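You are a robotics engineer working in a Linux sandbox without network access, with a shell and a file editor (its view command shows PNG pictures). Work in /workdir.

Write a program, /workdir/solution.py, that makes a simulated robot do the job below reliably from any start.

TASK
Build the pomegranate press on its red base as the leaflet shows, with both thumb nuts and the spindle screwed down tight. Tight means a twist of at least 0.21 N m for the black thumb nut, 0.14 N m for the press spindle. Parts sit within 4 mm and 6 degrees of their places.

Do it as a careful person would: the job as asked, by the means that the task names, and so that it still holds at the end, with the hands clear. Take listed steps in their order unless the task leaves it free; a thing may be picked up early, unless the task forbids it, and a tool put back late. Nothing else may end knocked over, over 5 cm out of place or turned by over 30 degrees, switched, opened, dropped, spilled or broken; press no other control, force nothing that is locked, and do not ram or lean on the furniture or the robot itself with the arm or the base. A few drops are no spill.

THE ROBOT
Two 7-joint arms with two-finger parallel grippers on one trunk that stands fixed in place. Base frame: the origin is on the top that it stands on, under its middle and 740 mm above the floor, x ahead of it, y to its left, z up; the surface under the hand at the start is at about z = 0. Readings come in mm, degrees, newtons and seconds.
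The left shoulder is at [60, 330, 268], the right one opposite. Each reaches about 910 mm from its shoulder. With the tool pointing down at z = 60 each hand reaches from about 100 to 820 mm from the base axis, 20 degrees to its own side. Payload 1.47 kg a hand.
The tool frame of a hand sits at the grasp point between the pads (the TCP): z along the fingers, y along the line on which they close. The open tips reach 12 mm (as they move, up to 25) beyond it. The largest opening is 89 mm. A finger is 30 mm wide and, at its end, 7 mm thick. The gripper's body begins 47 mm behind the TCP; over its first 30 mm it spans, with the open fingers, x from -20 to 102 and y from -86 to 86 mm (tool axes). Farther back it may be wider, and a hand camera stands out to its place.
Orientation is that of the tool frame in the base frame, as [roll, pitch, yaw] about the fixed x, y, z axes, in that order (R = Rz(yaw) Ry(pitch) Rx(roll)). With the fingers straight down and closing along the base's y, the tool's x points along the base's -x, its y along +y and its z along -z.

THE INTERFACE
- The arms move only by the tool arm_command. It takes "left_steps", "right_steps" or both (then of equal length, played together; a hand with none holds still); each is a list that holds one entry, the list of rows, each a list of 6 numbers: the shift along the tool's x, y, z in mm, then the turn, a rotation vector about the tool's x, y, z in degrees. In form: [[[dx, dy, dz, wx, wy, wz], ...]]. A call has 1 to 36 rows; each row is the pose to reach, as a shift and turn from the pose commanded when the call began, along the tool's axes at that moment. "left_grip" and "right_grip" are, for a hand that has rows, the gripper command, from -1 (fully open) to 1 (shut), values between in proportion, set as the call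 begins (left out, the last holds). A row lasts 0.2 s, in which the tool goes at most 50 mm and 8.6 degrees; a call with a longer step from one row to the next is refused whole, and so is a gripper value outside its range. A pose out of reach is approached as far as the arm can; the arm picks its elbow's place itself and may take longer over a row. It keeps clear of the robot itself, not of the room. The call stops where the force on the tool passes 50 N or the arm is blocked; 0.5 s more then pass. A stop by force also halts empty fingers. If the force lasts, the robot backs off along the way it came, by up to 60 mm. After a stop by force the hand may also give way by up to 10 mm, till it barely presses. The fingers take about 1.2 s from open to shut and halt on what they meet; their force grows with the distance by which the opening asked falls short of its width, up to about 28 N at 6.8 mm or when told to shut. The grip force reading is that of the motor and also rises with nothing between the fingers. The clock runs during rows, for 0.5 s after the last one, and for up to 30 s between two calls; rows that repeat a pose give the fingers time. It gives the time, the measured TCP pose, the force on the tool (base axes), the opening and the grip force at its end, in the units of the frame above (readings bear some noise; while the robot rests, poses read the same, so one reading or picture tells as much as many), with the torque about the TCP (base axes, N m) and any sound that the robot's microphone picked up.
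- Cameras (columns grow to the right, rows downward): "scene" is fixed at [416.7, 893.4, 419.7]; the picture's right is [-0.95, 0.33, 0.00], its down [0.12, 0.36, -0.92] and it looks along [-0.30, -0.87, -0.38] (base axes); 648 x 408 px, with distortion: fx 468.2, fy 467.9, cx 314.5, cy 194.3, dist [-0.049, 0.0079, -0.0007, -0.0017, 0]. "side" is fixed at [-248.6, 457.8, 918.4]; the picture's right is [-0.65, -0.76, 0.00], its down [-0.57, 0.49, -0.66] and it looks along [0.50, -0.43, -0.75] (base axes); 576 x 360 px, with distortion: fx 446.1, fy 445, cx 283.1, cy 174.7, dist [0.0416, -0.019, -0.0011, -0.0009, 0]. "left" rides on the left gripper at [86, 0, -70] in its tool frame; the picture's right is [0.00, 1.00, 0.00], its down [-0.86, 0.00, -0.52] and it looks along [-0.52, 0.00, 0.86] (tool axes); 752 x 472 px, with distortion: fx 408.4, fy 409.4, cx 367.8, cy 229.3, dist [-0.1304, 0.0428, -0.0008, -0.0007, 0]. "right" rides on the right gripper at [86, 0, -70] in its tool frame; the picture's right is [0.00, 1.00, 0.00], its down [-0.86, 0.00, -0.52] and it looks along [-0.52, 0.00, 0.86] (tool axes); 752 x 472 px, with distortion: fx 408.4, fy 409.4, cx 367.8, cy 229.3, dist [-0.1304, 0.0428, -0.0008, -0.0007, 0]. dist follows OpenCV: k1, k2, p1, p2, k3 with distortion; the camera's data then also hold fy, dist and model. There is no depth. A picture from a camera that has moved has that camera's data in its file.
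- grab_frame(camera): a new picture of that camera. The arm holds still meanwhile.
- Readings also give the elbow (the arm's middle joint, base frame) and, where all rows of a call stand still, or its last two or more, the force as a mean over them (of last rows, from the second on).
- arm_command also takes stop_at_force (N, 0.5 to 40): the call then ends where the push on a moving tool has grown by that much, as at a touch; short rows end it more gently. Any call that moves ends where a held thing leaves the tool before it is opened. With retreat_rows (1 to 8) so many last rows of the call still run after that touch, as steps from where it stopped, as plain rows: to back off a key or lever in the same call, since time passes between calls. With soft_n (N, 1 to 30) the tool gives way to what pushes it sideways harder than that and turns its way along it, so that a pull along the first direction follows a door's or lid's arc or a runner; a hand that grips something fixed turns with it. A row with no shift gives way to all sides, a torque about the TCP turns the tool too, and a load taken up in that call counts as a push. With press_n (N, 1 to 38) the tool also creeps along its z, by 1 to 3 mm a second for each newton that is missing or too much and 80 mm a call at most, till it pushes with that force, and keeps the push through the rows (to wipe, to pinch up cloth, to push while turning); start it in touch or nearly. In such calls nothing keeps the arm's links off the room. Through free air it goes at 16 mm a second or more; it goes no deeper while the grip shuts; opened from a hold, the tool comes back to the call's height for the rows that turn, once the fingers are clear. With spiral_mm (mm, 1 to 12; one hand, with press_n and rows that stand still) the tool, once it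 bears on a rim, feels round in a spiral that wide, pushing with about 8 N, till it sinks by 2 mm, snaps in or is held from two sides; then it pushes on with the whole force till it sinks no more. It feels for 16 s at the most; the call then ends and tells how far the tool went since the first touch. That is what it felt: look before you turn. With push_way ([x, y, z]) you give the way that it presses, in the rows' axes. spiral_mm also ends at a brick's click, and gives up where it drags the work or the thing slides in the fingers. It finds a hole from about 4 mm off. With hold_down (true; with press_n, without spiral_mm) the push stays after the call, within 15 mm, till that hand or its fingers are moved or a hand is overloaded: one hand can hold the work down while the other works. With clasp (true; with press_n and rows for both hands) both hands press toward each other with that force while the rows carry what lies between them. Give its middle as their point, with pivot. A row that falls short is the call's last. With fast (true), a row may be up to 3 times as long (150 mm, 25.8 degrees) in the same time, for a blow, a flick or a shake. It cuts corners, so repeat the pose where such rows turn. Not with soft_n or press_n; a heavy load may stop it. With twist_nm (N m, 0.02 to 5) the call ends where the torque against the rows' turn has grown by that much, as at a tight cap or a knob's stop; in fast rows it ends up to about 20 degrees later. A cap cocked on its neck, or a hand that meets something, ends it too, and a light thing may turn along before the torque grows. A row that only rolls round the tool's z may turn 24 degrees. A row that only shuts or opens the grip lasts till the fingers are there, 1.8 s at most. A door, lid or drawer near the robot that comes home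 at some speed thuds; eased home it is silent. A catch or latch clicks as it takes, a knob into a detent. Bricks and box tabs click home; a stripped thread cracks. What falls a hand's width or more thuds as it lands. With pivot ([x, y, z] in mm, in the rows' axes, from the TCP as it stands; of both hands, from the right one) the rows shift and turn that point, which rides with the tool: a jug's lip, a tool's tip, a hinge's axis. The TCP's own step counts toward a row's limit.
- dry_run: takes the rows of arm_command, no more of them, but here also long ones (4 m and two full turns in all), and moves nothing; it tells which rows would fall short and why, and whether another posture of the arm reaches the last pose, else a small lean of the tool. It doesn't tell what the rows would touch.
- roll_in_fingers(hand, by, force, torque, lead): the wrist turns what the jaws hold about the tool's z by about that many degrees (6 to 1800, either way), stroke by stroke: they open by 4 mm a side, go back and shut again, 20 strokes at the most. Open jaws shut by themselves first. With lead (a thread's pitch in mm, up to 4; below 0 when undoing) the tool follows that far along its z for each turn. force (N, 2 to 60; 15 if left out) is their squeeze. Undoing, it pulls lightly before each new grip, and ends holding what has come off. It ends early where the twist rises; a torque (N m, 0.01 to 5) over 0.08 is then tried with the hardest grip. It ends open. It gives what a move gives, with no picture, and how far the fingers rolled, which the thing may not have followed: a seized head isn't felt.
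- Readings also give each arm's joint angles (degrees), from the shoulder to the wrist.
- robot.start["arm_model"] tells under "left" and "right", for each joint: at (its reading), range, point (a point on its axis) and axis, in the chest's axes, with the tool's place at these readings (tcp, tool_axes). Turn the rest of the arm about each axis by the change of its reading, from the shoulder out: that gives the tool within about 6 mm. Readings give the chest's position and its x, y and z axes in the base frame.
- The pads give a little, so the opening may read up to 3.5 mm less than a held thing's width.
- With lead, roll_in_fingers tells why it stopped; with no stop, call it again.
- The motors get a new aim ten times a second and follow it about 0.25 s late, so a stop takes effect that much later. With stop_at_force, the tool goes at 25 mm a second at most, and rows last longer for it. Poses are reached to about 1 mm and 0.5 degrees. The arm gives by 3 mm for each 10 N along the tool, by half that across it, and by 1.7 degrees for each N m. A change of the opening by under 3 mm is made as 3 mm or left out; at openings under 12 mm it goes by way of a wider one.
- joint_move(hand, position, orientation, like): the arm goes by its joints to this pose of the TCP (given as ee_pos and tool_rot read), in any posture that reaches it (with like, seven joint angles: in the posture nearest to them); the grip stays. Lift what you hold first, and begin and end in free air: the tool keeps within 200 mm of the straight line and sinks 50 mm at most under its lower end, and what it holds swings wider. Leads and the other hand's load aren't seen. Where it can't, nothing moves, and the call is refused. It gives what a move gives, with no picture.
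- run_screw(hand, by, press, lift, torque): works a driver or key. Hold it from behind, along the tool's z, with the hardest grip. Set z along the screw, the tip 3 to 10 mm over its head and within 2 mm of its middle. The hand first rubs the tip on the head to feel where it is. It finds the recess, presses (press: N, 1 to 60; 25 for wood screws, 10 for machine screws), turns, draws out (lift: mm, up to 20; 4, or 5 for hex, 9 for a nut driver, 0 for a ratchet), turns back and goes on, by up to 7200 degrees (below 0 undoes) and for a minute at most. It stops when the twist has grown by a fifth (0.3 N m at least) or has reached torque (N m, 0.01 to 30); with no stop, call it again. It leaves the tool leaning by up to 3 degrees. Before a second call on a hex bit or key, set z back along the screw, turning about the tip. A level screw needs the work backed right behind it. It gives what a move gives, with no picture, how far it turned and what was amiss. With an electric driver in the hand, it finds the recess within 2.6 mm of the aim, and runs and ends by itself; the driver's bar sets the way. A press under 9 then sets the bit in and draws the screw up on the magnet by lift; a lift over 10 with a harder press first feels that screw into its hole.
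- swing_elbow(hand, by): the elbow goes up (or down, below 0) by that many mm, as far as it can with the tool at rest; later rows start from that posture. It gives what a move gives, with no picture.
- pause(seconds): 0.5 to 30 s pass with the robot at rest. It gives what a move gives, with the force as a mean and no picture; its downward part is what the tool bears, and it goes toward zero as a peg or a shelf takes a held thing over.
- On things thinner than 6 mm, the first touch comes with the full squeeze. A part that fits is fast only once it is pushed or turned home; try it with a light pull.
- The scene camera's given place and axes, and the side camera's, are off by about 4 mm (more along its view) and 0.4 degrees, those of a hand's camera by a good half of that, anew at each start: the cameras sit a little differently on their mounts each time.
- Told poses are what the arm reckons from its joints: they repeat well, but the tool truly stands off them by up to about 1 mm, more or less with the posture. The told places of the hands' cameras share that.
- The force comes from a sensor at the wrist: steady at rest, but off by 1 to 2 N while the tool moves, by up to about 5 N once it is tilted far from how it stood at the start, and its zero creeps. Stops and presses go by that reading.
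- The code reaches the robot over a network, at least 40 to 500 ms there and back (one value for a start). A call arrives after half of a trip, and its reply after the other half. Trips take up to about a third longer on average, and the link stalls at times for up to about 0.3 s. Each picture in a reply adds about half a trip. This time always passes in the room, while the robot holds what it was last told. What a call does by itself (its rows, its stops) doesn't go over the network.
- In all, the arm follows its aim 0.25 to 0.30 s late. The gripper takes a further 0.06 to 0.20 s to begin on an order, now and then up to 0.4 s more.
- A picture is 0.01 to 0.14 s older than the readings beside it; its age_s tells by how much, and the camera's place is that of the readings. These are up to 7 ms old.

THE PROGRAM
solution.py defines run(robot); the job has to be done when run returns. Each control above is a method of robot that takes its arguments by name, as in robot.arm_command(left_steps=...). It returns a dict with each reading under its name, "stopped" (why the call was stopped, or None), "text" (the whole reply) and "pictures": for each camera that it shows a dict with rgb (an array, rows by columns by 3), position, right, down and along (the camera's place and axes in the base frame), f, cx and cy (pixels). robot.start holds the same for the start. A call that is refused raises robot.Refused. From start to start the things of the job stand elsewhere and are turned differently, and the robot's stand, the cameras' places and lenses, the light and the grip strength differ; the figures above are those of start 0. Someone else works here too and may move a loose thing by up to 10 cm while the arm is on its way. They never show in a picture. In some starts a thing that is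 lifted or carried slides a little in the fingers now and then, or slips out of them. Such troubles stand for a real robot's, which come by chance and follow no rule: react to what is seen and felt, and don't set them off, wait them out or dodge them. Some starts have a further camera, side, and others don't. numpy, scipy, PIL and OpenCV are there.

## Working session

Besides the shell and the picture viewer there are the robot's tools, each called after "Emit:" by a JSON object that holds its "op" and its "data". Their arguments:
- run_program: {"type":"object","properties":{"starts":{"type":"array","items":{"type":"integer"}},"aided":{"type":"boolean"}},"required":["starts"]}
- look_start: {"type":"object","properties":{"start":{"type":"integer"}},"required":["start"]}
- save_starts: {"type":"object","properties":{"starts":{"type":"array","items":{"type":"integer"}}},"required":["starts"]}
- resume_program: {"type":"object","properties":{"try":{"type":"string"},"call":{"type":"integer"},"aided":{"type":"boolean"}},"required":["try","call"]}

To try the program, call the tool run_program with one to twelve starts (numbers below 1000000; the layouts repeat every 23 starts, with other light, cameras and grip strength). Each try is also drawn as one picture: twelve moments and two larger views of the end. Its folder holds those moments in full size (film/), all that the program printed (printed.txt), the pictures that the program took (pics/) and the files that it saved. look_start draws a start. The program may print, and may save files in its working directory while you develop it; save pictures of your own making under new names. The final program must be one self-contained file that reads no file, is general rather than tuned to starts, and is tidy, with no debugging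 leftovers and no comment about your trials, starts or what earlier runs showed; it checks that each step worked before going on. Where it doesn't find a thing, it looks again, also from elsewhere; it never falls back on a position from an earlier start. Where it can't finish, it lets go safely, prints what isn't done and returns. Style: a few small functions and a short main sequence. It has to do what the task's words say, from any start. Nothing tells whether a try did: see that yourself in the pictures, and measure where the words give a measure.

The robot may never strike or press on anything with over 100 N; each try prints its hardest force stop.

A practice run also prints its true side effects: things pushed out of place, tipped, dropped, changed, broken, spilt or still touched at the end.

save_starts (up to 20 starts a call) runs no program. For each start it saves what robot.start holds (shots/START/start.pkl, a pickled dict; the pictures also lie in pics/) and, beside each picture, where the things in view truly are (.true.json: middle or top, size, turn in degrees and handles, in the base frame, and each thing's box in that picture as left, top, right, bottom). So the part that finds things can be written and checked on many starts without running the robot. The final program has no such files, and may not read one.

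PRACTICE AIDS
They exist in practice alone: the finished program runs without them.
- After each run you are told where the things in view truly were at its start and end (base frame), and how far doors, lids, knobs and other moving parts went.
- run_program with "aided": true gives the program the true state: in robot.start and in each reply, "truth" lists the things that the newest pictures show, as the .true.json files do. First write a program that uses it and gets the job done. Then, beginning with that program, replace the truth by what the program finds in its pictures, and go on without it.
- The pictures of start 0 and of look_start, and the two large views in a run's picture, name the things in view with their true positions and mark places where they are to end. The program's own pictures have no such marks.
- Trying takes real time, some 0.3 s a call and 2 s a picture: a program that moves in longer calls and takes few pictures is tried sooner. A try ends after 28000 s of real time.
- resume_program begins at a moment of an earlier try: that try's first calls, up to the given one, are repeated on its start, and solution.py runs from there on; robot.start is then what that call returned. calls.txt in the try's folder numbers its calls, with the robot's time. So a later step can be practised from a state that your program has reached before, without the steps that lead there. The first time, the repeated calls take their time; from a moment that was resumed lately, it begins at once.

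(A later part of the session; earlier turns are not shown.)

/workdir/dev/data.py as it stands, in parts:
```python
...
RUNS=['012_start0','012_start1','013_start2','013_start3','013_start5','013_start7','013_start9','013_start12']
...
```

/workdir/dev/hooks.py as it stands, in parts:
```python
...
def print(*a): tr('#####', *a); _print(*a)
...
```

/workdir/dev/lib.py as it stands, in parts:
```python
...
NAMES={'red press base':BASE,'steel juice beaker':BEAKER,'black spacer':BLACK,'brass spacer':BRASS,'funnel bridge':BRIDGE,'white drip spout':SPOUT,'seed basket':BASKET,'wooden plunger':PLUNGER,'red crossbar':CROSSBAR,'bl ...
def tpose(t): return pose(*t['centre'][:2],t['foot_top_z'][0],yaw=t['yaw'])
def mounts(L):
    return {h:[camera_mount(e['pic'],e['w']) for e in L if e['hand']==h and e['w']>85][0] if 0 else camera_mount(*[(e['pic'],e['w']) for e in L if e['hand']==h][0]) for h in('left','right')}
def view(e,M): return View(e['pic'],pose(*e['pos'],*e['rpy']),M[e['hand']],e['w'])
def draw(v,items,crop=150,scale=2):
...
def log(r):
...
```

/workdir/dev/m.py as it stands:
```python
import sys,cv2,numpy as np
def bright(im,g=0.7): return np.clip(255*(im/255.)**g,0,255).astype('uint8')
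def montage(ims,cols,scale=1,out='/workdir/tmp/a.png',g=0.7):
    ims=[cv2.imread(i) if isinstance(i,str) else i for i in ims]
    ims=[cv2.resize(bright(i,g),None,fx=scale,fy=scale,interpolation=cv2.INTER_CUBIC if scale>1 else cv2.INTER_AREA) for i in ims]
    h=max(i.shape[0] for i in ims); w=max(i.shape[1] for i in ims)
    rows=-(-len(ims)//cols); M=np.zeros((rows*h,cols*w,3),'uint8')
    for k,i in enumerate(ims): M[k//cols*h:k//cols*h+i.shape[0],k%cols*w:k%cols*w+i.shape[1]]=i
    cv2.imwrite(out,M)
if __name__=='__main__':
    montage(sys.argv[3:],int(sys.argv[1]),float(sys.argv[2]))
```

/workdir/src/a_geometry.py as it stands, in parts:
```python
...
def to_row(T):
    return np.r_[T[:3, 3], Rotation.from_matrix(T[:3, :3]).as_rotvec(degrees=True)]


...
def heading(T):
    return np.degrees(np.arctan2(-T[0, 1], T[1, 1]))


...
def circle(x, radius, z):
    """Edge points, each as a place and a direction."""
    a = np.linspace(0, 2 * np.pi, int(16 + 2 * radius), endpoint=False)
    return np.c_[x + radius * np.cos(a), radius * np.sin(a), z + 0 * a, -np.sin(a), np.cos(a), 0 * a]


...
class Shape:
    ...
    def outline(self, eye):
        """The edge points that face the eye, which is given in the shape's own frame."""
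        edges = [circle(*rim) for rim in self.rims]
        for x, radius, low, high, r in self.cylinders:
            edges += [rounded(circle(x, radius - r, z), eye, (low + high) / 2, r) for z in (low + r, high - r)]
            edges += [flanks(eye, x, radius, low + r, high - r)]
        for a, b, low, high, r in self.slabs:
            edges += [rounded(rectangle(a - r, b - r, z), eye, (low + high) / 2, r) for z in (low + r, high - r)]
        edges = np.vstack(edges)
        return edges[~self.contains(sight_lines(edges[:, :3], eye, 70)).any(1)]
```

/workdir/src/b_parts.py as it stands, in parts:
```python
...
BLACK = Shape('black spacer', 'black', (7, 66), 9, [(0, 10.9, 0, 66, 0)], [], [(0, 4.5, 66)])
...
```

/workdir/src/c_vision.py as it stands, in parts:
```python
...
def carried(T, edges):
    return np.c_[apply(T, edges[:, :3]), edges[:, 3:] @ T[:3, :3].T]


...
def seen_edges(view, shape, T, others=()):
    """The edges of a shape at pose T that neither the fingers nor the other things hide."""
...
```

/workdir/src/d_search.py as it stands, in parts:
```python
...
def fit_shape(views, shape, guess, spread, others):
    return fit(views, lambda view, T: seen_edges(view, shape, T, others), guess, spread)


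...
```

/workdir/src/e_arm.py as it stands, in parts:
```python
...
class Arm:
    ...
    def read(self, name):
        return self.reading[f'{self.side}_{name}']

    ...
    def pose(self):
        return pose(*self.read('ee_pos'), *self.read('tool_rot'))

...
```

```bash
cd /workdir && T=runs/015_start0/trace.txt; sed -n 110,268p $T | grep -v "  look\|jump use" | sed 's/M \[[^]]*\]//; s/the force on the tool.*/FORCE/' | cut -c1-190
```

```text
    fit measure<lift black spacer q=0.97 [ 402.1 -222.   230.3] yaw -179.9 tilt 1.2 moved [-0.5  0.1  0.3] [-0.9 -0.9  0. ] true-> [-0.5  1.5  0.7] tilt 0 yaw 173.0
  swing<carry t=184.2 r [240.8 161.8 296. ] 120.8 w 21.6 F [0.5, -0.3, 0.8]  [54, -4, 4, 120, 43, 54, 94] 
  swing<carry t=185.2 r [239.8 162.1 296.2] 121.0 w 21.6 F [0.4, -0.3, 0.8]  [54, -4, 4, 119, 43, 54, 94] 
    fit measure<align black spacer q=0.96 [235.3 169.9 230.6] yaw 1.0 tilt 1.2 moved [ 0.  -0.1 -0.2] [-0.1 -0.1  0. ] true-> [ 0.1 -0.4  0.4] tilt 0 yaw -6.0
    fit check_press<align base q=0.67 [235.7  93.6  -0.7] yaw -88.9 tilt 0.1 moved [-0.8  1.7  0.6] [0.  0.  0.1] true-> [ 0.3 -0.8  2.2] tilt 0 yaw -89.0
  align<insert t=189.0 r [239.7 162.9 268.2] 121.0 w 21.6 F [0.4, 0.3, 0.6]  [54, -2, 5, 122, 46, 50, 90] 
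    fit measure<align black spacer q=0.96 [234.5 171.4 202.7] yaw 1.0 tilt 0.6 moved [-0.  0. -0.] [-0. -0.  0.] true-> [-0.2 -0.6  0.3] tilt 1 yaw -6.0
    fit check_press<align base q=0.68 [235.8  93.5  -0.4] yaw -88.9 tilt 0.1 moved [ 0.1 -0.1  0.3] [ 0.  0. -0.] true-> [ 0.2 -0.6  1.9] tilt 0 yaw -89.0
  align<insert t=191.9 r [240.1 163.4 269. ] 121.2 w 21.6 F [0.5, 0.2, 0.5]  [54, -2, 5, 122, 47, 51, 90] 
    fit measure<align black spacer q=0.96 [234.2 172.3 203.9] yaw 1.1 tilt 0.3 moved [ 0. -0.  0.] [ 0.  0. -0.] true-> [ 0.7 -0.3  0.1] tilt 1 yaw -6.0
    fit check_press<align base q=0.72 [236.   93.2  -0.2] yaw -89.0 tilt 0.1 moved [ 0.1 -0.2  0.3] [ 0.  0. -0.] true-> [ 0.1 -0.4  1.7] tilt 0 yaw -89.0
  align<insert t=195.1 r [239.6 162.4 269.3] 121.1 w 21.6 F [0.3, -0.1, 0.8]  [54, -2, 5, 122, 47, 51, 90] 
    fit measure<align black spacer q=0.96 [233.9 171.2 203.8] yaw 1.1 tilt 0.3 moved [-0. -0. -0.] [-0.  0. -0.] true-> [-0.  -0.3  0.2] tilt 1 yaw -6.0
    fit check_press<align base q=0.70 [236.2  92.8   0.1] yaw -89.0 tilt 0.1 moved [ 0.2 -0.5  0.3] [ 0.  0. -0.] true-> [-0.1  0.1  1.4] tilt 0 yaw -89.0
  align<insert t=198.0 r [240.8 162.2 269.3] 121.1 w 21.6 F [0.6, 0.0, 1.0]  [54, -3, 5, 122, 47, 50, 89] 
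    fit measure<align black spacer q=0.95 [235.8 171.2 203.7] yaw 1.1 tilt 0.4 moved [-0.  0. -0.] [ 0.  0. -0.] true-> [-0.6 -1.1  0.3] tilt 1 yaw -6.0
    fit check_press<align base q=0.73 [236.5  92.7   0.2] yaw -89.0 tilt 0.1 moved [ 0.3 -0.1  0. ] [ 0.   0.  -0.1] true-> [-0.4  0.2  1.3] tilt 0 yaw -89.0
  align<insert t=201.2 r [239.5 162.2 270.1] 120.7 w 21.6 F [0.8, 0.2, 0.9]  [54, -3, 5, 122, 47, 50, 91] 
  lower<enter t=202.7 r [239.6 162.3 252.1] 120.7 w 21.6 F [0.6, 0.0, 0.8]  [54, -2, 5, 124, 48, 48, 88] 
    lower enter<insert to 187 level 186.6 True
  lower<seat t=210.4 r [239.5 161.9  85.4] 120.7 w 21.6 F [0.6, 0.1, 1.8]  [53, 17, 9, 128, 68, 33, 62] stopped in row 5 (right hand): FORCE
    lower seat<insert to 16.0 level 19.9 False
  grip<release t=211.8 r [239.5 161.9  85.3] 120.7 w 31.6 F [0.7, -0.1, 0.9]  [54, 17, 9, 128, 68, 33, 62] 
  release<run t=212.9 r [239.4 161.5 115.2] 120.7 w 31.6 F [0.9, 0.3, 0.4]  [54, 12, 8, 129, 64, 35, 68] 
  release<run t=214.7 r [240.1 160.5 289.7] 120.5 w 31.6 F [0.8, 0.2, 0.8]  [51, -4, 7, 121, 45, 53, 93] 
  grip<release t=216.5 r [239.9 160.9 289.6] 120.7 w 88.8 F [0.3, 0.2, 0.8]  [51, -4, 7, 121, 45, 53, 93] 
  jump inspect<check t=221.6 r [236.9  93.  300. ] 1.1 w 88.8 F [0.7, -0.4, -0.1]  [53, -1, 10, 106, 8, 79, -119] 
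    fit check_press<inspect base q=0.80 [236.5  92.1  -1.1] yaw -89.0 tilt 0.1 moved [ 0.  -0.6 -1.2] [-0.  0.  0.] true-> [-0.5  0.8  2.6] tilt 0 yaw -89.0
    fit check<run black spacer q=0.90 [234.2 170.   19.5] yaw 0.7 tilt 0.1 moved [-0.3 -0.4 -0.4] [ 0.4  0.2 -0. ] true-> [-0.1  0.   0.5] tilt 0 yaw -5.0
##### black spacer: in place
==  black spacer right grasp yaw 110 lean 38 goal yaw 140
  jump take<run t=225.7 r [ 392.7 -265.4  316.3] -69.9 w 88.8 F [0.3, -0.6, -0.9]  [36, -25, 0, 132, -36, 86, -67] 
  grip<take t=227.6 r [ 392.7 -264.6  315.9] -69.8 w 45.6 F [0.4, -0.4, -1.1]  [36, -25, 0, 132, -36, 86, -67] 
  take<run t=235.3 r [ 392.6 -264.5  141.3] -69.8 w 45.6 F [0.0, -0.4, -0.6]  [33, -11, -1, 148, -44, 61, -50] 
    fit take<run black spacer q=0.83 [ 396.1 -275.1    8.8] yaw -180.0 tilt 0.0 moved [ 0.2 -1.5  0.2] [ 0. -0. -0.] true-> [-0.1  1.1  0.2] tilt 0 yaw 173.0
  take<run t=239.5 r [ 392.5 -266.3   99.4] -70.4 w 45.6 F [-0.1, -0.1, -0.6]  [32, -5, -1, 150, -48, 55, -43] 
    fit take<run black spacer q=0.87 [ 396.2 -274.9    8.8] yaw -180.0 tilt 0.0 moved [ 0.2  0.2 -0. ] [ 0. -0. -0.] true-> [-0.2  0.9  0.2] tilt 0 yaw 173.0
  take<run t=242.8 r [ 393.1 -266.3   73.6] -69.9 w 45.6 F [0.0, -0.3, -0.5]  [31, 0, -1, 150, -51, 51, -40] 
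    fit take<run black spacer q=0.93 [ 396.  -274.8    8.8] yaw -180.0 tilt 0.0 moved [-0.2  0.1  0. ] [-0. -0. -0.] true-> [-0.   0.8  0.2] tilt 0 yaw 173.0
  take<run t=245.4 r [ 393.2 -266.2   75. ] -69.9 w 45.6 F [0.2, -0.2, -0.8]  [31, 0, -1, 150, -51, 51, -40] 
  grip<take t=246.9 r [ 393.4 -266.2   74.8] -70.3 w 20.8 F [0.0, -0.4, -0.8]  [31, 0, -1, 150, -51, 52, -40] 
  lift<run t=248.5 r [ 393.1 -266.3  109.6] -70.3 w 20.8 F [0.1, -0.5, -0.8]  [32, -6, 0, 150, -47, 56, -45] 
  lift<run t=250.7 r [ 392.9 -267.1  140. ] -70.3 w 20.8 F [0.2, -0.5, -1.3]  [32, -11, 0, 149, -44, 60, -49] 
  lift<run t=252.5 r [ 392.8 -267.7  296.2] -70.1 w 20.8 F [-0.1, -0.5, -1.4]  [35, -25, 0, 135, -37, 83, -66] 
    fit measure<lift black spacer q=0.96 [ 395.9 -275.7  229.9] yaw 179.9 tilt 1.5 moved [-0.3  0.5 -0.1] [-1.3 -0.6  0. ] true-> [-0.2  1.6  0.1] tilt 0 yaw 173.0
  swing<carry t=259.0 r [245.9  11.7 295.6] 161.0 w 20.8 F [0.9, -0.2, -0.2]  [36, -6, 6, 116, 33, 91, 54] 
  swing<carry t=259.9 r [246.2  11.6 295.6] 161.0 w 20.8 F [1.1, -0.1, -0.3]  [36, -6, 6, 116, 33, 91, 54] 
    fit measure<align black spacer q=0.89 [237.4  14.8 229. ] yaw 51.0 tilt 1.9 moved [-0.6  0.4 -0.7] [-0.4 -0.1 -0. ] true-> [ 1.6 -1.2  1. ] tilt 0 yaw 45.0
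    fit check_press<align base q=0.71 [235.4  92.7   0.3] yaw -89.0 tilt 0.0 moved [-1.1  0.6  1.4] [0. 0. 0.] true-> [0.6 0.3 1.2] tilt 0 yaw -89.0
  align<insert t=263.8 r [247.7  10.7 270.4] 161.1 w 20.8 F [1.1, 0.1, 0.2]  [35, -4, 6, 119, 34, 88, 52] 
    fit measure<align black spacer q=0.91 [236.8  14.7 204.1] yaw 51.1 tilt 0.2 moved [-0. -0. -0.] [-0.1  0.1 -0. ] true-> [ 1.1 -0.8  0.9] tilt 2 yaw 45.0
    fit check_press<align base q=0.70 [236.2  92.4   0.3] yaw -88.9 tilt 0.1 moved [ 0.8 -0.3  0. ] [0.  0.  0.1] true-> [-0.1  0.6  1.2] tilt 0 yaw -89.0
  align<insert t=266.8 r [247.7  10.7 270.3] 161.1 w 20.8 F [1.4, -0.1, 0.2]  [35, -4, 6, 119, 34, 89, 51] 
    fit measure<align black spacer q=0.92 [236.8  14.7 204.1] yaw 51.1 tilt 0.2 moved [ 0.  0. -0.] [-0.  0. -0.] true-> [ 1.1 -0.8  0.9] tilt 2 yaw 45.0
    fit check_press<align base q=0.71 [236.3  92.4   0.4] yaw -88.9 tilt 0.1 moved [ 0.1 -0.   0.1] [0. 0. 0.] true-> [-0.2  0.6  1.1] tilt 0 yaw -89.0
  align<insert t=269.8 r [248.6  10.4 271.5] 161.2 w 20.8 F [1.4, -0.4, 0.0]  [35, -4, 6, 119, 34, 88, 51] 
    fit measure<align black spacer q=0.91 [238.3  14.6 205.2] yaw 51.2 tilt 0.5 moved [-0. -0.  0.] [ 0.  0. -0.] true-> [ 2.  -0.5  0.8] tilt 2 yaw 45.0
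    fit check_press<align base q=0.72 [235.9  92.3   0.5] yaw -88.9 tilt 0.1 moved [-0.5 -0.1  0.1] [-0. -0.  0.] true-> [0.2 0.6 1. ] tilt 0 yaw -89.0
  align<insert t=272.8 r [248.7  10.3 269.9] 161.1 w 20.8 F [1.2, -0.2, -0.3]  [35, -4, 5, 119, 34, 88, 51] 
    fit measure<align black spacer q=0.91 [237.9  14.8 203.8] yaw 51.2 tilt 0.2 moved [ 0.  0. -0.] [-0.  0. -0.] true-> [ 1.1 -0.6  1.2] tilt 2 yaw 45.0
    fit check_press<align base q=0.71 [235.8  92.3   0.3] yaw -88.9 tilt 0.1 moved [-0.1 -0.  -0.2] [ 0.  -0.  -0.1] true-> [0.3 0.6 1.2] tilt 0 yaw -89.0
  align<insert t=275.8 r [246.8   9.8 270.8] 160.8 w 20.8 F [1.8, 0.0, -0.2]  [35, -4, 6, 119, 34, 88, 52] 
  lower<enter t=277.2 r [247.5  10.6 253.6] 160.6 w 20.8 F [1.7, -0.1, 0.0]  [35, -4, 6, 121, 34, 86, 50] 
    lower enter<insert to 187 level 187.4 True
  lower<seat t=284.2 r [245.8  10.8 106.9] 160.6 w 20.8 F [1.0, 4.3, -1.2]  [36, 9, 8, 131, 37, 65, 39] stopped in row 5 (right hand): FORCE
    lower seat<insert to 16.0 level 40.6 False
  seat<insert t=285.1 r [245.8  10.7 108. ] 160.7 w 20.8 F [1.5, 4.6, -2.3]  [36, 9, 8, 131, 37, 66, 39] 
    fit measure<seat black spacer q=0.85 [235.9  14.6  42. ] yaw 50.7 tilt 0.4 moved [ 0.5 -0.1  0.1] [ 0.2 -0.3  0. ] true-> [ 1.3 -0.6  1. ] tilt 1 yaw 45.0
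  seat<insert t=287.9 r [246.5  10.9 108.9] 161.4 w 20.8 F [-1.5, 5.3, -1.5]  [36, 10, 8, 130, 37, 66, 39] 
  lower<seat t=290.0 r [246.3  10.9  85.6] 161.2 w 20.8 F [0.6, 3.6, 0.9]  [36, 13, 8, 131, 37, 63, 38] stopped in row 1 (right hand): FORCE
    lower seat<insert to 16.0 level 19.5 False
  grip<release t=291.4 r [247.8   9.4  85.9] 161.3 w 31.6 F [1.6, -0.1, 0.2]  [36, 13, 8, 131, 37, 64, 37] 
  release<run t=292.7 r [248.1   9.7 115.6] 161.2 w 31.6 F [1.4, -0.1, 0.0]  [35, 9, 8, 130, 36, 68, 40] 
  release<run t=294.5 r [248.4   9.1 290.8] 161.1 w 31.6 F [1.8, -0.1, 0.4]  [33, -5, 7, 116, 34, 92, 53] 
  grip<release t=296.2 r [248.6   9.2 290.4] 161.2 w 88.8 F [1.4, 0.0, -0.2]  [33, -5, 7, 116, 34, 92, 53] 
  jump inspect<check t=300.5 r [235.8  92.2 300.1] 0.9 w 88.8 F [0.6, -0.7, -0.1]  [46, -1, 18, 106, 8, 79, -119] 
    fit check_press<inspect base q=0.79 [236.9  92.1  -1.2] yaw -89.2 tilt 0.1 moved [ 1.1 -0.2 -1.4] [-0.1  0.  -0.2] true-> [-1.   0.8  2.7] tilt 0 yaw -89.0
    fit check<run black spacer q=0.81 [238.2  13.4  19.3] yaw 51.2 tilt 0.2 moved [ 2.4 -1.  -0.2] [-0.2 -0.3 -0. ] true-> [-1.1  0.6  0.7] tilt 0 yaw 42.0
##### black spacer: in place
==  funnel bridge left grasp yaw 25 lean 12 goal yaw 180
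  jump inspect<run t=311.6 l [236.5  92.2 299.8] 0.7 w 88.8 F [0.2, -0.2, 0.0]  [49, -32, 0, 133, 6, 84, -132] 
    fit check_press<inspect base q=0.81 [236.6  92.2  -1. ] yaw -89.0 tilt 0.1 moved [-0.3  0.1  0.2] [-0.   0.   0.2] true-> [-0.6  0.7  2.5] tilt 0 yaw -89.0
  jump take<run t=317.3 l [243.4 379.5 274.6] -133.7 w 88.8 F [0.2, -0.4, 0.6]  [-22, -49, 0, 147, 5, 94, 24] 
  grip<take t=318.2 l [243.6 379.4 274.6] -133.8 w 88.8 F [0.4, -0.5, 0.2]  [-22, -49, 0, 147, 5, 94, 24] 
  take<run t=326.6 l [242.9 379.2  84.4] -133.8 w 88.8 F [-0.1, 0.0, 0.2]  [-21, -36, 0, 173, 7, 55, 21] 
    fit take<run funnel bridge q=0.86 [242.1 377.2  12.4] yaw -158.8 tilt 0.0 moved [-0.  -0.8  1.2] [ 0. -0.  0.] true-> [-0.1  0.8  0.6] tilt 0 yaw 21.0
  take<run t=330.3 l [243.9 378.   54.5] -133.8 w 88.8 F [-0.1, -0.1, 0.1]  [-20, -30, 0, 175, 8, 45, 21] 
    fit take<run funnel bridge q=0.85 [242.3 377.4  12.4] yaw -158.8 tilt 0.0 moved [0.1 0.2 0. ] [ 0.  -0.   0.1] true-> [-0.3  0.6  0.6] tilt 0 yaw 21.0
  take<run t=333.8 l [243.  378.8  28.5] -133.8 w 88.8 F [0.1, -0.3, 0.1]  [-19, -21, 0, 176, 9, 37, 19] 
    fit take<run funnel bridge q=0.82 [242.3 377.5  12.3] yaw -158.8 tilt 0.0 moved [ 0.   0.1 -0.1] [ 0. -0. -0.] true-> [-0.3  0.5  0.7] tilt 0 yaw 21.0
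  take<run t=336.5 l [243.9 378.5  29.8] -133.8 w 88.8 F [0.0, -0.3, 0.0]  [-19, -22, 0, 176, 9, 37, 20] 
  grip<take t=338.7 l [244.1 379.1  29.6] -133.9 w 69.6 F [0.1, -0.4, 0.5]  [-19, -21, 0, 175, 9, 37, 19] 
  lift<run t=340.2 l [243.1 379.3  64.2] -133.9 w 69.6 F [0.1, -0.3, -1.4]  [-20, -32, 0, 174, 7, 49, 21] 
  lift<run t=341.9 l [268.7 378.5  95. ] -133.9 w 69.6 F [0.0, 0.0, -1.1]  [-19, -31, 1, 168, 8, 55, 23] 
  lift<run t=343.6 l [269.  379.2 255.5] -133.8 w 69.6 F [0.0, -0.2, -1.3]  [-20, -44, 0, 147, 6, 88, 26] 
    fit measure<lift funnel bridge q=0.82 [267.1 377.  238.3] yaw -158.9 tilt 0.3 moved [-0.9 -0.9 -0.5] [ 0.3 -0.   0. ] true-> [0.9 0.  0.7] tilt 0 yaw 21.0
  swing<carry t=350.5 l [237.4  90.7 254.8] 116.4 w 69.6 F [0.3, 0.0, -1.4]  [23, -28, 26, 134, 9, 83, -20] 
  swing<carry t=351.5 l [238.3  91.1 255.4] 116.2 w 69.6 F [-0.1, -0.1, -1.1]  [23, -28, 26, 134, 8, 83, -20] 
    fit measure<align funnel bridge q=0.80 [236.6  94.  237.8] yaw 91.3 tilt 0.3 moved [-0.1  0.2 -0.1] [-0.1 -0.   0.1] true-> [ 0.3 -1.   1.2] tilt 0 yaw -89.0
    fit check_press<align base q=0.84 [235.7  93.1  -1.1] yaw -89.1 tilt 0.0 moved [-0.9  0.9 -0.1] [ 0.   0.  -0.1] true-> [ 0.2 -0.1  2.6] tilt 0 yaw -89.0
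  align<insert t=356.4 l [236.7  90.  220.2] 115.8 w 69.6 F [0.1, 0.2, -1.0]  [24, -27, 28, 139, 9, 76, -19] 
    fit measure<align funnel bridge q=0.80 [235.4  92.8 202.8] yaw 90.8 tilt 0.1 moved [ 0. -0.  0.] [ 0.  0. -0.] true-> [ 0.6 -0.9  0.2] tilt 0 yaw -89.0
    fit check_press<align base q=0.84 [235.5  93.3  -1.3] yaw -89.1 tilt 0.1 moved [-0.2  0.2 -0.2] [ 0. -0. -0.] true-> [ 0.4 -0.4  2.8] tilt 0 yaw -89.0
  align<insert t=360.4 l [237.3  91.2 219.6] 115.8 w 69.6 F [0.0, -0.2, -1.3]  [24, -27, 28, 140, 9, 76, -20] 
    fit measure<align funnel bridge q=0.78 [235.9  94.  202.3] yaw 90.8 tilt 0.1 moved [-0.  0. -0.] [0. 0. 0.] true-> [ 0.1 -1.   0.7] tilt 0 yaw -89.0
    fit check_press<align base q=0.84 [235.8  93.4  -1.3] yaw -89.1 tilt 0.1 moved [ 0.2  0.  -0. ] [ 0. -0. -0.] true-> [ 0.2 -0.5  2.8] tilt 0 yaw -89.0
  align<insert t=364.6 l [237.9  90.  220.5] 115.8 w 69.6 F [0.0, 0.2, -1.2]  [24, -27, 28, 139, 9, 76, -19] 
    fit measure<align funnel bridge q=0.79 [236.4  93.  202.9] yaw 90.8 tilt 0.1 moved [0. 0. 0.] [ 0. -0.  0.] true-> [-0.4 -1.   1.1] tilt 0 yaw -89.0
    fit check_press<align base q=0.84 [235.8  93.5  -1.3] yaw -89.1 tilt 0.1 moved [ 0.   0.1 -0.1] [ 0. -0.  0.] true-> [ 0.2 -0.6  2.8] tilt 0 yaw -89.0
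  align<insert t=368.7 l [236.4  90.7 220.1] 115.8 w 69.6 F [0.0, 0.3, -1.1]  [24, -27, 28, 140, 9, 76, -20] 
    fit measure<align funnel bridge q=0.81 [235.5  94.  202.8] yaw 90.8 tilt 0.1 moved [ 0. -0.  0.] [-0. -0. -0.] true-> [ 0.5 -1.   1.2] tilt 0 yaw -89.0
    fit check_press<align base q=0.85 [235.6  93.2  -1.5] yaw -89.1 tilt 0.1 moved [-0.1 -0.3 -0.2] [ 0. -0.  0.] true-> [ 0.4 -0.3  3. ] tilt 0 yaw -89.0
  align<insert t=372.9 l [236.3  90.4 220.1] 115.7 w 69.6 F [-0.7, 0.2, -0.9]  [24, -27, 28, 139, 9, 76, -20] 
  lower<enter t=374.3 l [237.4  90.7 204.4] 115.7 w 69.6 F [0.1, 0.3, -0.9]  [24, -26, 28, 141, 9, 74, -19] 
    lower enter<insert to 187 level 186.9 True
    fit measure<enter funnel bridge q=0.78 [236.1  93.6 187.2] yaw 91.0 tilt 0.3 moved [ 0.1 -0.1  0.1] [-0.1  0.1  0.1] true-> [-0.1 -0.6  0.8] tilt 0 yaw -89.0
  lower<seat t=382.1 l [236.9  90.7 101.9] 115.8 w 69.6 F [-0.3, 0.0, 1.0]  [23, -14, 32, 151, 7, 54, -15] stopped in row 4 (left hand): FORCE
    lower seat<insert to 81.0 level 84.5 False
  grip<release t=383.4 l [236.9  90.7 101.8] 115.8 w 80.0 F [-0.1, 0.2, 0.1]  [23, -14, 32, 151, 7, 54, -15] 
  release<run t=384.5 l [236.9  90.2 132.1] 115.8 w 80.0 F [0.1, 0.0, 0.3]  [24, -19, 31, 148, 8, 60, -17] 
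  release<run t=386.3 l [236.3  90.8 289.5] 115.8 w 80.0 F [-0.2, 0.1, -0.1]  [24, -28, 25, 129, 8, 88, -20] 
  grip<release t=387.4 l [236.3  90.6 289.5] 115.8 w 88.8 F [-0.5, 0.2, 0.0]  [24, -28, 25, 129, 8, 88, -20] 
  jump inspect<check t=390.5 l [235.5  93.1 300.2] 0.9 w 88.8 F [0.1, 0.1, -0.1]  [50, -32, -1, 133, 6, 84, -131] 
    fit check_press<inspect base q=0.83 [237.   92.5  -0.7] yaw -89.0 tilt 0.1 moved [ 1.4 -0.8  0.9] [0.  0.  0.2] true-> [-0.9  0.5  2.2] tilt 0 yaw -89.0
    fit check<run funnel bridge q=0.76 [236.5  92.5  84.2] yaw 91.0 tilt 1.7 moved [ 1.  -1.  -0.4] [-2.  -0.1  0. ] true-> [-0.3 -0.5  0.8] tilt 0 yaw -89.0
##### funnel bridge: in place
```

```bash
cd /workdir && cat dev/data.py dev/t_held.py; cat > dev/t_bias.py <<'E'
from lib import *
for r in ['015_start0']+RUNS[:5]:
    L=log(r); M=mounts(L); print(r)
    for i,e in enumerate(L):
        ts=[t for t in e['truth'] or [] if t['name']=='black spacer' and norm(np.subtract(t['centre'],e['pos']))<60]
        if not ts: continue
        t=ts[0]; v=view(e,M)
        T0=pose(*t['centre'][:2],t['centre'][2]-33,yaw=heading(v.hand))
        T,q=fit_shape([v],BLACK,T0,(2,2,2,3,3,.01),[])
        print(i,e['tag'][-20:],e['w'],'q%.2f'%q,to_row(inv(T0)@T),'true tilt',t['tilt'],t['foot_top_z'])
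E
python3 dev/t_bias.py
```

```text
import pickle,glob,sys
sys.path.insert(0,'/workdir/dev')
RUNS=['012_start0','012_start1','013_start2','013_start3','013_start5','013_start7','013_start9','013_start12']
def log(r): return pickle.load(open(f'/workdir/runs/{r}/log.pkl','rb'))['log']
from lib import *
import time
for r in sys.argv[1:]:
  L=log(r); M=mounts(L)
  for i,e in enumerate(L):
    if not e['tag'].endswith(' closed') or not L[i+2]['tag'].endswith('above'): continue
    n=e['tag'][:-7]; S=NAMES[n]; vs=[view(L[k],M) for k in(i-2,i-1)]
    ts=[t for t in L[i-1]['truth'] if t['name']==n]
    if not ts or e['w']<5: continue
    t=min(ts,key=lambda t:norm(np.subtract(t['centre'][:2],e['pos'][:2])))
    T,q=fit_upright(vs,S,tpose(t),rise=1); H=pose(*e['pos'],*e['rpy']); pad=pose(z=fingertip(e['w'])-10)
    P=inv(H@pad)@T; P[1,3]-=(P@[0,0,(inv(P))[2,3],1])[1]; out=[]; t0=time.time()
    for k in(i,i+1,i+2):
        v=view(L[k],M); F,q=fit_held(v,S,v.hand@pad@P,v.hand@pad); D=inv(v.hand@pad)@F; R=to_row(D@inv(P))
        out.append(f"{(D[:3,3]-P[:3,3]).round(1)} p{R[4]:.1f} y{R[5]:.1f} q{q*100:.0f}")
    print(r[9:],S.name[:7],' | '.join(out).replace('  ',' '),round(time.time()-t0),flush=True)
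015_start0
19 take<run 46.4 q0.90 [ 0.95 -0.78 -0.13 -0.13 -0.05  0.  ] true tilt 0 [9.0, 75.0]
20 take<run 46.4 q0.93 [ 0.65 -0.92 -0.33 -0.12  0.94  0.  ] true tilt 0 [9.0, 75.0]
21 measure<lift 21.6 q0.97 [ 0.87 -0.48 -0.72 -0.29  1.17 -0.  ] true tilt 0 [230.0, 297.0]
22 measure<align 21.6 q0.96 [-0.27 -0.21 -0.43 -0.24  1.19  0.  ] true tilt 0 [231.0, 297.0]
23 measure<align 21.6 q0.96 [ 0.08 -0.61 -0.32 -0.22  0.48  0.  ] true tilt 1 [203.0, 269.0]
24 measure<align 21.6 q0.96 [ 0.63  0.57 -0.09  0.22 -0.13 -0.  ] true tilt 1 [204.0, 271.0]
25 measure<align 21.6 q0.96 [ 0.29 -0.01 -0.2   0.27 -0.16 -0.  ] true tilt 1 [204.0, 270.0]
26 measure<align 21.6 q0.93 [ 0.56 -1.28 -0.31 -0.42  0.01  0.  ] true tilt 1 [204.0, 270.0]
29 take<run 45.6 q0.86 [ 0.93 -0.14 -0.23 -0.1  -0.08 -0.  ] true tilt 0 [9.0, 75.0]
30 take<run 45.6 q0.95 [ 0.56 -0.29 -0.26 -0.15  0.77  0.  ] true tilt 0 [9.0, 75.0]
31 measure<lift 20.8 q0.96 [ 0.65 -0.33 -0.09  0.04  1.53  0.  ] true tilt 0 [230.0, 296.0]
32 measure<align 20.8 q0.89 [ 0.81 -0.48 -1.    0.3   1.93 -0.  ] true tilt 0 [230.0, 296.0]
33 measure<align 20.8 q0.91 [ 1.32 -0.24 -0.93  0.2  -0.03  0.  ] true tilt 2 [204.0, 271.0]
34 measure<align 20.8 q0.92 [ 1.32 -0.27 -0.94  0.22 -0.05 -0.  ] true tilt 2 [204.0, 271.0]
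35 measure<align 20.8 q0.91 [ 1.75 -0.01 -0.82 -0.22  0.44  0.  ] true tilt 2 [205.0, 272.0]
36 measure<align 20.8 q0.91 [ 1.29 -0.36 -1.23 -0.19 -0.05  0.  ] true tilt 2 [204.0, 271.0]
37 measure<seat 20.8 q0.88 [ 1.25 -0.24 -0.98 -0.37  0.23 -0.  ] true tilt 1 [42.0, 109.0]
012_start0
17 black spacer near 46.4 q0.88 [ 1.03 -0.69 -0.04 -0.08 -0.31 -0.  ] true tilt 0 [9.0, 75.0]
18 black spacer closed 20.4 q0.91 [ 0.71 -0.11  0.27  0.16  1.43 -0.  ] true tilt 0 [9.0, 75.0]
19 black spacer lifted 20.4 q0.93 [-0.1  -0.37  0.31 -0.09  1.45 -0.  ] true tilt 0 [203.0, 269.0]
20 black spacer above 20.4 q0.91 [ 0.9   0.01 -0.28  0.07  1.51  0.  ] true tilt 0 [209.0, 275.0]
21 black spacer seated 20.4 q0.76 [ 1.43 -0.3  -0.72  0.16  1.86  0.  ] true tilt 0 [20.0, 86.0]
25 black spacer near 45.6 q0.89 [ 0.94 -0.17 -0.09 -0.11 -0.01 -0.  ] true tilt 0 [9.0, 75.0]
26 black spacer closed 21.2 q0.95 [ 0.3  -0.05 -0.02 -0.15  1.54 -0.  ] true tilt 0 [9.0, 75.0]
27 black spacer lifted 21.2 q0.97 [ 0.35  0.12  0.49 -0.1   1.53 -0.  ] true tilt 0 [203.0, 269.0]
28 black spacer above 21.2 q0.84 [ 0.77  0.04 -0.31  0.01  1.92 -0.  ] true tilt 0 [208.0, 274.0]
29 black spacer seated 20.8 q0.93 [ 0.19 -0.08 -0.62 -0.45  1.97  0.  ] true tilt 0 [20.0, 86.0]
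012_start1
17 black spacer near 45.6 q0.85 [ 0.44 -0.16  0.11 -0.07 -0.07 -0.  ] true tilt 0 [9.0, 75.0]
18 black spacer closed 20.4 q0.92 [ 1.15 -0.26 -0.06  0.27  0.95  0.  ] true tilt 0 [9.0, 75.0]
19 black spacer lifted 20.4 q0.96 [ 0.82 -0.02  0.13  0.11  0.96 -0.  ] true tilt 0 [203.0, 269.0]
20 black spacer above 20.4 q0.94 [ 1.77  0.43  0.07  0.19  0.8  -0.  ] true tilt 0 [203.0, 269.0]
21 black spacer seated 20.4 q0.90 [ 1.42 -0.26 -0.34  0.09  0.74  0.  ] true tilt 0 [169.0, 236.0]
25 black spacer near 46.0 q0.86 [ 0.68  0.12 -0.24 -0.08  0.02 -0.  ] true tilt 0 [9.0, 75.0]
26 black spacer closed 21.2 q0.90 [ 0.59  0.29  0.17 -0.29  0.84  0.  ] true tilt 0 [9.0, 75.0]
27 black spacer lifted 21.2 q0.97 [ 0.35 -0.44 -0.46 -0.07  0.93  0.  ] true tilt 0 [204.0, 270.0]
28 black spacer above 21.2 q0.86 [ 0.86 -0.43 -0.52 -0.17  1.41 -0.  ] true tilt 0 [209.0, 275.0]
29 black spacer seated 21.2 q0.91 [ 0.54 -0.44 -0.42 -0.47  1.26  0.  ] true tilt 0 [20.0, 86.0]
013_start2
17 black spacer near 46.4 q0.86 [ 1.04 -0.31  0.11 -0.08 -0.26  0.  ] true tilt 0 [9.0, 75.0]
18 black spacer closed 20.5 q0.88 [ 0.59 -0.33  0.19 -0.03  1.7   0.  ] true tilt 0 [9.0, 75.0]
19 black spacer lifted 20.5 q0.92 [ 0.34  0.22  0.3  -0.12  1.7  -0.  ] true tilt 0 [203.0, 269.0]
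20 black spacer above 20.5 q0.96 [ 1.02  0.36 -0.81  0.1   2.27  0.  ] true tilt 0 [209.0, 275.0]
21 black spacer seated 20.5 q0.96 [ 0.88  0.01 -0.74  0.31  2.24  0.  ] true tilt 0 [20.0, 86.0]
25 black spacer near 46.4 q0.88 [ 0.82 -0.34  0.08 -0.13 -0.18  0.  ] true tilt 0 [9.0, 75.0]
26 black spacer closed 20.5 q0.95 [ 0.76 -0.32  0.35  0.07  1.62 -0.  ] true tilt 1 [9.0, 75.0]
27 black spacer lifted 20.5 q0.96 [ 0.18  0.16 -0.37  0.08  1.58  0.  ] true tilt 1 [203.0, 270.0]
28 black spacer above 20.5 q0.89 [ 0.35  0.36 -0.84 -0.18  2.12  0.  ] true tilt 0 [209.0, 275.0]
29 black spacer seated 20.5 q0.95 [ 1.44 -0.19 -0.76  0.06  1.86 -0.  ] true tilt 0 [20.0, 86.0]
013_start3
17 black spacer near 45.9 q0.87 [ 0.6   0.2   0.28  0.01 -0.17  0.  ] true tilt 0 [9.0, 75.0]
18 black spacer closed 20.4 q0.90 [0.11 0.52 0.58 0.23 1.49 0.  ] true tilt 0 [9.0, 75.0]
19 black spacer lifted 20.4 q0.96 [-0.59  0.58  0.6   0.34  1.51  0.  ] true tilt 0 [203.0, 269.0]
20 black spacer above 20.4 q0.83 [-0.01  0.06  0.7   0.12  1.61 -0.  ] true tilt 0 [207.0, 274.0]
21 black spacer seated 20.4 q0.98 [-0.97  0.25 -0.14  0.12  4.51  0.  ] true tilt 3 [28.0, 95.0]
25 black spacer near 46.5 q0.90 [ 0.62 -0.12 -0.09 -0.06 -0.04  0.  ] true tilt 0 [9.0, 75.0]
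26 black spacer closed 21.3 q0.82 [-0.1   0.16  0.41 -0.05  1.48 -0.  ] true tilt 0 [9.0, 75.0]
27 black spacer lifted 21.3 q0.97 [ 0.01 -0.27  0.08 -0.14  1.53 -0.  ] true tilt 0 [204.0, 270.0]
28 black spacer above 21.3 q0.93 [ 1.4  -0.59 -0.37 -0.28  1.82  0.  ] true tilt 0 [209.0, 275.0]
29 black spacer seated 21.3 q0.94 [ 0.49 -0.75 -0.37 -0.13  1.75 -0.  ] true tilt 0 [20.0, 86.0]
013_start5
17 black spacer near 45.9 q0.90 [ 0.19  0.35  0.22 -0.05  0.03 -0.  ] true tilt 0 [9.0, 75.0]
18 black spacer closed 20.8 q0.96 [ 0.26  0.14  0.13  0.19  0.68 -0.  ] true tilt 0 [9.0, 75.0]
19 black spacer lifted 20.8 q0.97 [0.12 0.26 0.94 0.21 0.76 0.  ] true tilt 0 [203.0, 270.0]
20 black spacer above 20.5 q0.94 [ 0.31  0.32 -0.01  0.38  0.95 -0.  ] true tilt 0 [209.0, 275.0]
21 black spacer seated 20.5 q0.86 [ 0.32  0.15  0.05  0.18  0.97 -0.  ] true tilt 0 [20.0, 86.0]
25 black spacer near 45.6 q0.91 [ 0.23  0.68  0.23 -0.04  0.08 -0.  ] true tilt 0 [9.0, 75.0]
26 black spacer closed 21.3 q0.96 [ 0.32  0.25  0.2  -0.4   0.97 -0.  ] true tilt 0 [9.0, 75.0]
27 black spacer lifted 21.3 q0.97 [-0.12 -0.12  0.04 -0.26  0.96 -0.  ] true tilt 0 [203.0, 269.0]
28 black spacer above 21.3 q0.87 [ 0.49 -0.51 -0.21  0.08  0.99 -0.  ] true tilt 0 [209.0, 275.0]
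29 black spacer seated 20.8 q0.93 [ 0.71 -0.55  0.04 -0.25  1.26 -0.  ] true tilt 1 [20.0, 86.0]
```

```bash
cd /workdir && cat dev/m.py; cat > dev/t_x.py <<'E'
from lib import *
L=log('015_start0'); M=mounts(L); ims=[]
for i in (20,32):
    e=L[i]; v=view(e,M); T=e['fits'][0][1]
    im=draw(v,[carried(T,seen_edges(v,BLACK,T))],crop=0,scale=2); ims.append(np.clip(im[:,350:1150]*1.8,0,255).astype(np.uint8))
cv2.imwrite('tmp/a.png',np.hstack(ims))
E
python3 dev/t_x.py && echo ok
```

```text
import sys,cv2,numpy as np
def bright(im,g=0.7): return np.clip(255*(im/255.)**g,0,255).astype('uint8')
def montage(ims,cols,scale=1,out='/workdir/tmp/a.png',g=0.7):
    ims=[cv2.imread(i) if isinstance(i,str) else i for i in ims]
    ims=[cv2.resize(bright(i,g),None,fx=scale,fy=scale,interpolation=cv2.INTER_CUBIC if scale>1 else cv2.INTER_AREA) for i in ims]
    h=max(i.shape[0] for i in ims); w=max(i.shape[1] for i in ims)
    rows=-(-len(ims)//cols); M=np.zeros((rows*h,cols*w,3),'uint8')
    for k,i in enumerate(ims): M[k//cols*h:k//cols*h+i.shape[0],k%cols*w:k%cols*w+i.shape[1]]=i
    cv2.imwrite(out,M)
if __name__=='__main__':
    montage(sys.argv[3:],int(sys.argv[1]),float(sys.argv[2]))
ok
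```

View /workdir/tmp/a.png

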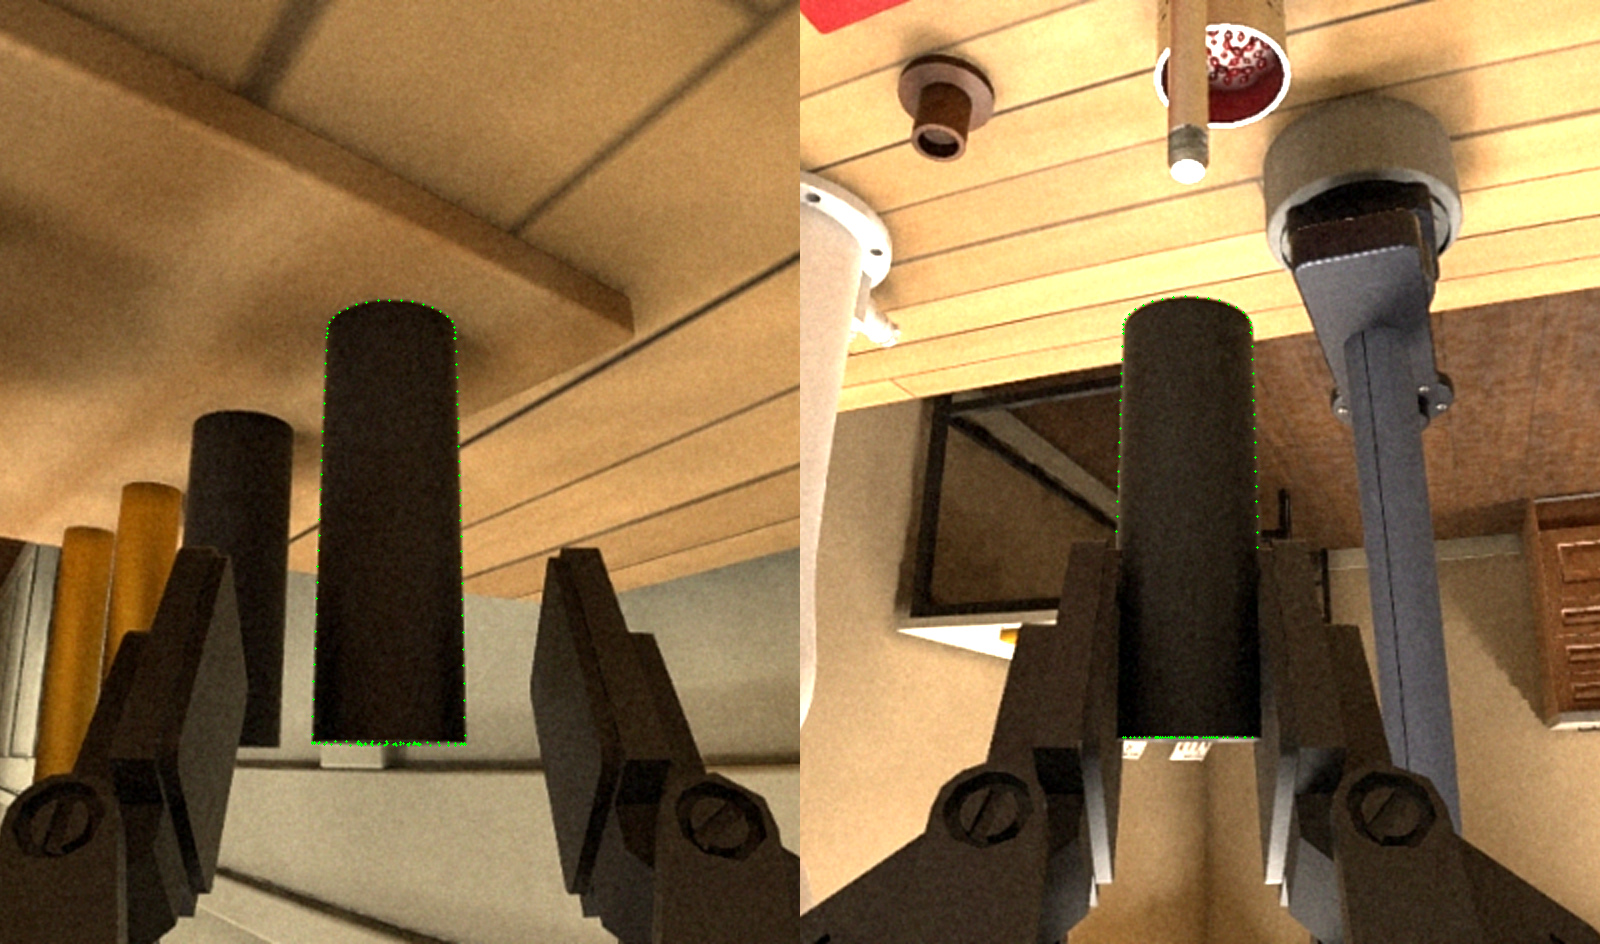

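```bash
cd /workdir && cat > dev/t_bias.py <<'E'
from lib import *
S=[]
for r in RUNS:
    L=log(r); M=mounts(L)
    for i,e in enumerate(L):
        if not e['tag'].endswith((' lifted',' above',' closed')): continue
        n=e['tag'].rsplit(' ',1)[0]
        ts=[t for t in e['truth'] or [] if t['name']==n and norm(np.subtract(t['centre'],e['pos']))<70 and t['tilt']==0]
        if ts: S.append((n,r,e['tag'].rsplit(' ',1)[1],view(e,M),ts[0]))
    del L
def test(n,shape):
    out=[]
    for m,r,tag,v,t in S:
        if m!=n: continue
        T0=pose(*t['centre'][:2],t['centre'][2]-shape.height/2,yaw=t['yaw'] if shape.slabs else heading(v.hand))
        T,q=fit_shape([v],shape,T0,(2,2,2,3,3,2 if shape.slabs else .01),[])
        H=pose(yaw=heading(v.hand))[:3,:3].T
        out.append([q,*H@(T[:3,3]-T0[:3,3]),*H@Rotation.from_matrix(T[:3,:3]@T0[:3,:3].T).as_rotvec(degrees=True)])
    out=np.array(out); print(n,len(out),'mean',out.mean(0),'sd',out.std(0))
if __name__=='__main__':
  for n in NAMES:
    if any(s[0]==n for s in S): test(n,NAMES[n])
  for lo,hi,rad,rd in [(0,66,10.9,.8),(.5,66,10.9,0),(0,65.5,10.9,0),(.5,66,11,0),(0,66,11,.8),(0,66,11,1.2),(0,66,10.8,0)]:
    print(lo,hi,rad,rd,end=' '); test('black spacer',Shape('b','black',(7,66),9,[(0,rad,lo,hi,rd)],[],[(0,4.5,66)]))
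E
python3 dev/t_bias.py
```

```text
steel juice beaker 24 mean [ 0.8   0.63 -0.05 -0.04 -0.08  0.02 -0.  ] sd [0.06 0.54 0.3  0.28 0.44 0.47 0.  ]
black spacer 46 mean [ 0.92  0.27  0.04  0.05  0.03  1.62 -0.  ] sd [0.04 0.66 0.31 0.47 0.23 0.61 0.  ]
brass spacer 42 mean [ 0.87  0.14 -0.09  0.3  -0.12 -0.25  0.  ] sd [0.04 0.46 0.4  0.36 0.26 0.17 0.  ]
funnel bridge 21 mean [ 0.84  0.74 -0.02 -0.41 -0.06 -0.06  0.1 ] sd [0.03 0.45 0.37 0.33 0.2  0.16 0.32]
white drip spout 22 mean [ 0.86  0.52 -0.05 -0.33 -0.1  -0.05  0.  ] sd [0.02 0.39 0.3  0.31 0.11 0.13 0.  ]
seed basket 22 mean [ 0.83  0.25  0.11 -0.19  0.04  0.01 -0.  ] sd [0.07 0.45 0.4  0.27 0.26 0.21 0.  ]
wooden plunger 22 mean [ 0.69  0.29  0.1  -0.14 -0.02 -0.2  -0.  ] sd [0.06 0.5  0.39 0.26 0.24 0.15 0.  ]
red crossbar 22 mean [ 0.87  0.52 -0.01 -0.45  0.01  0.07  0.04] sd [0.04 0.6  0.23 0.53 0.2  0.24 0.21]
black thumb nut 46 mean [ 0.57  0.43 -0.18 -0.59 -0.07  0.24  0.  ] sd [0.11 0.45 0.56 0.38 0.35 0.71 0.  ]
press spindle 23 mean [ 0.54  0.67 -0.02 -0.3  -0.15 -0.39 -0.01] sd [0.1  1.04 0.43 0.46 0.36 0.76 0.48]
0 66 10.9 0.8 black spacer 46 mean [ 0.93 -0.38  0.06  0.07  0.07  1.67 -0.  ] sd [0.04 0.7  0.31 0.48 0.24 0.48 0.  ]
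0.5 66 10.9 0 black spacer 46 mean [ 0.92 -0.48  0.05  0.06  0.05  1.61 -0.  ] sd [0.05 0.66 0.31 0.46 0.23 0.61 0.  ]
0 65.5 10.9 0 black spacer 46 mean [ 0.86  0.29  0.05 -0.04  0.05  0.5  -0.  ] sd [0.06 0.6  0.31 0.44 0.27 1.05 0.  ]
0.5 66 11 0 black spacer 46 mean [ 0.9  -0.31  0.06  0.05  0.03  1.61  0.  ] sd [0.06 0.66 0.33 0.46 0.24 0.64 0.  ]
0 66 11 0.8 black spacer 46 mean [ 0.92 -0.2   0.07  0.05  0.09  1.62 -0.  ] sd [0.05 0.72 0.32 0.47 0.24 0.61 0.  ]
0 66 11 1.2 black spacer 46 mean [ 0.91 -0.53  0.06  0.06  0.06  1.63 -0.  ] sd [0.05 0.72 0.32 0.47 0.26 0.61 0.  ]
0 66 10.8 0 black spacer 46 mean [ 0.92  0.09  0.03  0.06 -0.02  1.62 -0.  ] sd [0.04 0.67 0.31 0.47 0.26 0.61 0.  ]
```

```bash
cd /workdir && python3 - <<'E'
p='src/a_geometry.py'; s=open(p).read()
s=s.replace("        edges = [circle(*rim) for rim in self.rims]\n","        edges = [circle(x, radius, z) for x, radius, z in self.rims if eye[2] - z > norm(eye[:2] - (x, 0)) / 8]\n")
open(p,'w').write(s)
p='dev/t_bias.py'; s=open(p).read()
s=s.replace("[(0,66,10.9,.8),(.5,66,10.9,0),(0,65.5,10.9,0),(.5,66,11,0),(0,66,11,.8),(0,66,11,1.2),(0,66,10.8,0)]","[(0,66,10.9,.1),(0,66,10.9,.4),(0,66,10.9,.8),(0,65.7,10.9,.1),(0,66,11,.4),(0,66,10.8,.1)]").replace("    if any(s[0]==n for s in S): test(n,NAMES[n])","    pass")
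open(p,'w').write(s)
E
python3 dev/t_bias.py
```

```text
0 66 10.9 0.1 black spacer 46 mean [ 0.92  0.83  0.04 -0.18  0.03  0.29  0.  ] sd [0.05 0.43 0.31 0.38 0.24 0.72 0.  ]
0 66 10.9 0.4 black spacer 46 mean [ 0.92  0.59  0.04 -0.18  0.04  0.38  0.  ] sd [0.05 0.44 0.31 0.38 0.25 0.82 0.  ]
0 66 10.9 0.8 black spacer 46 mean [ 0.92  0.25  0.05 -0.16  0.06  0.43 -0.  ] sd [0.05 0.45 0.31 0.37 0.25 0.9  0.  ]
0 65.7 10.9 0.1 black spacer 46 mean [ 0.92  0.56  0.04 -0.09  0.04  0.01  0.  ] sd [0.06 0.44 0.31 0.38 0.25 0.8  0.  ]
0 66 11 0.4 black spacer 46 mean [ 0.92  0.93  0.06 -0.25  0.04  0.07  0.  ] sd [0.06 0.48 0.31 0.38 0.27 0.83 0.  ]
0 66 10.8 0.1 black spacer 46 mean [ 0.91  0.36  0.02 -0.01 -0.04  0.56 -0.  ] sd [0.05 0.48 0.32 0.38 0.26 0.45 0.  ]
```

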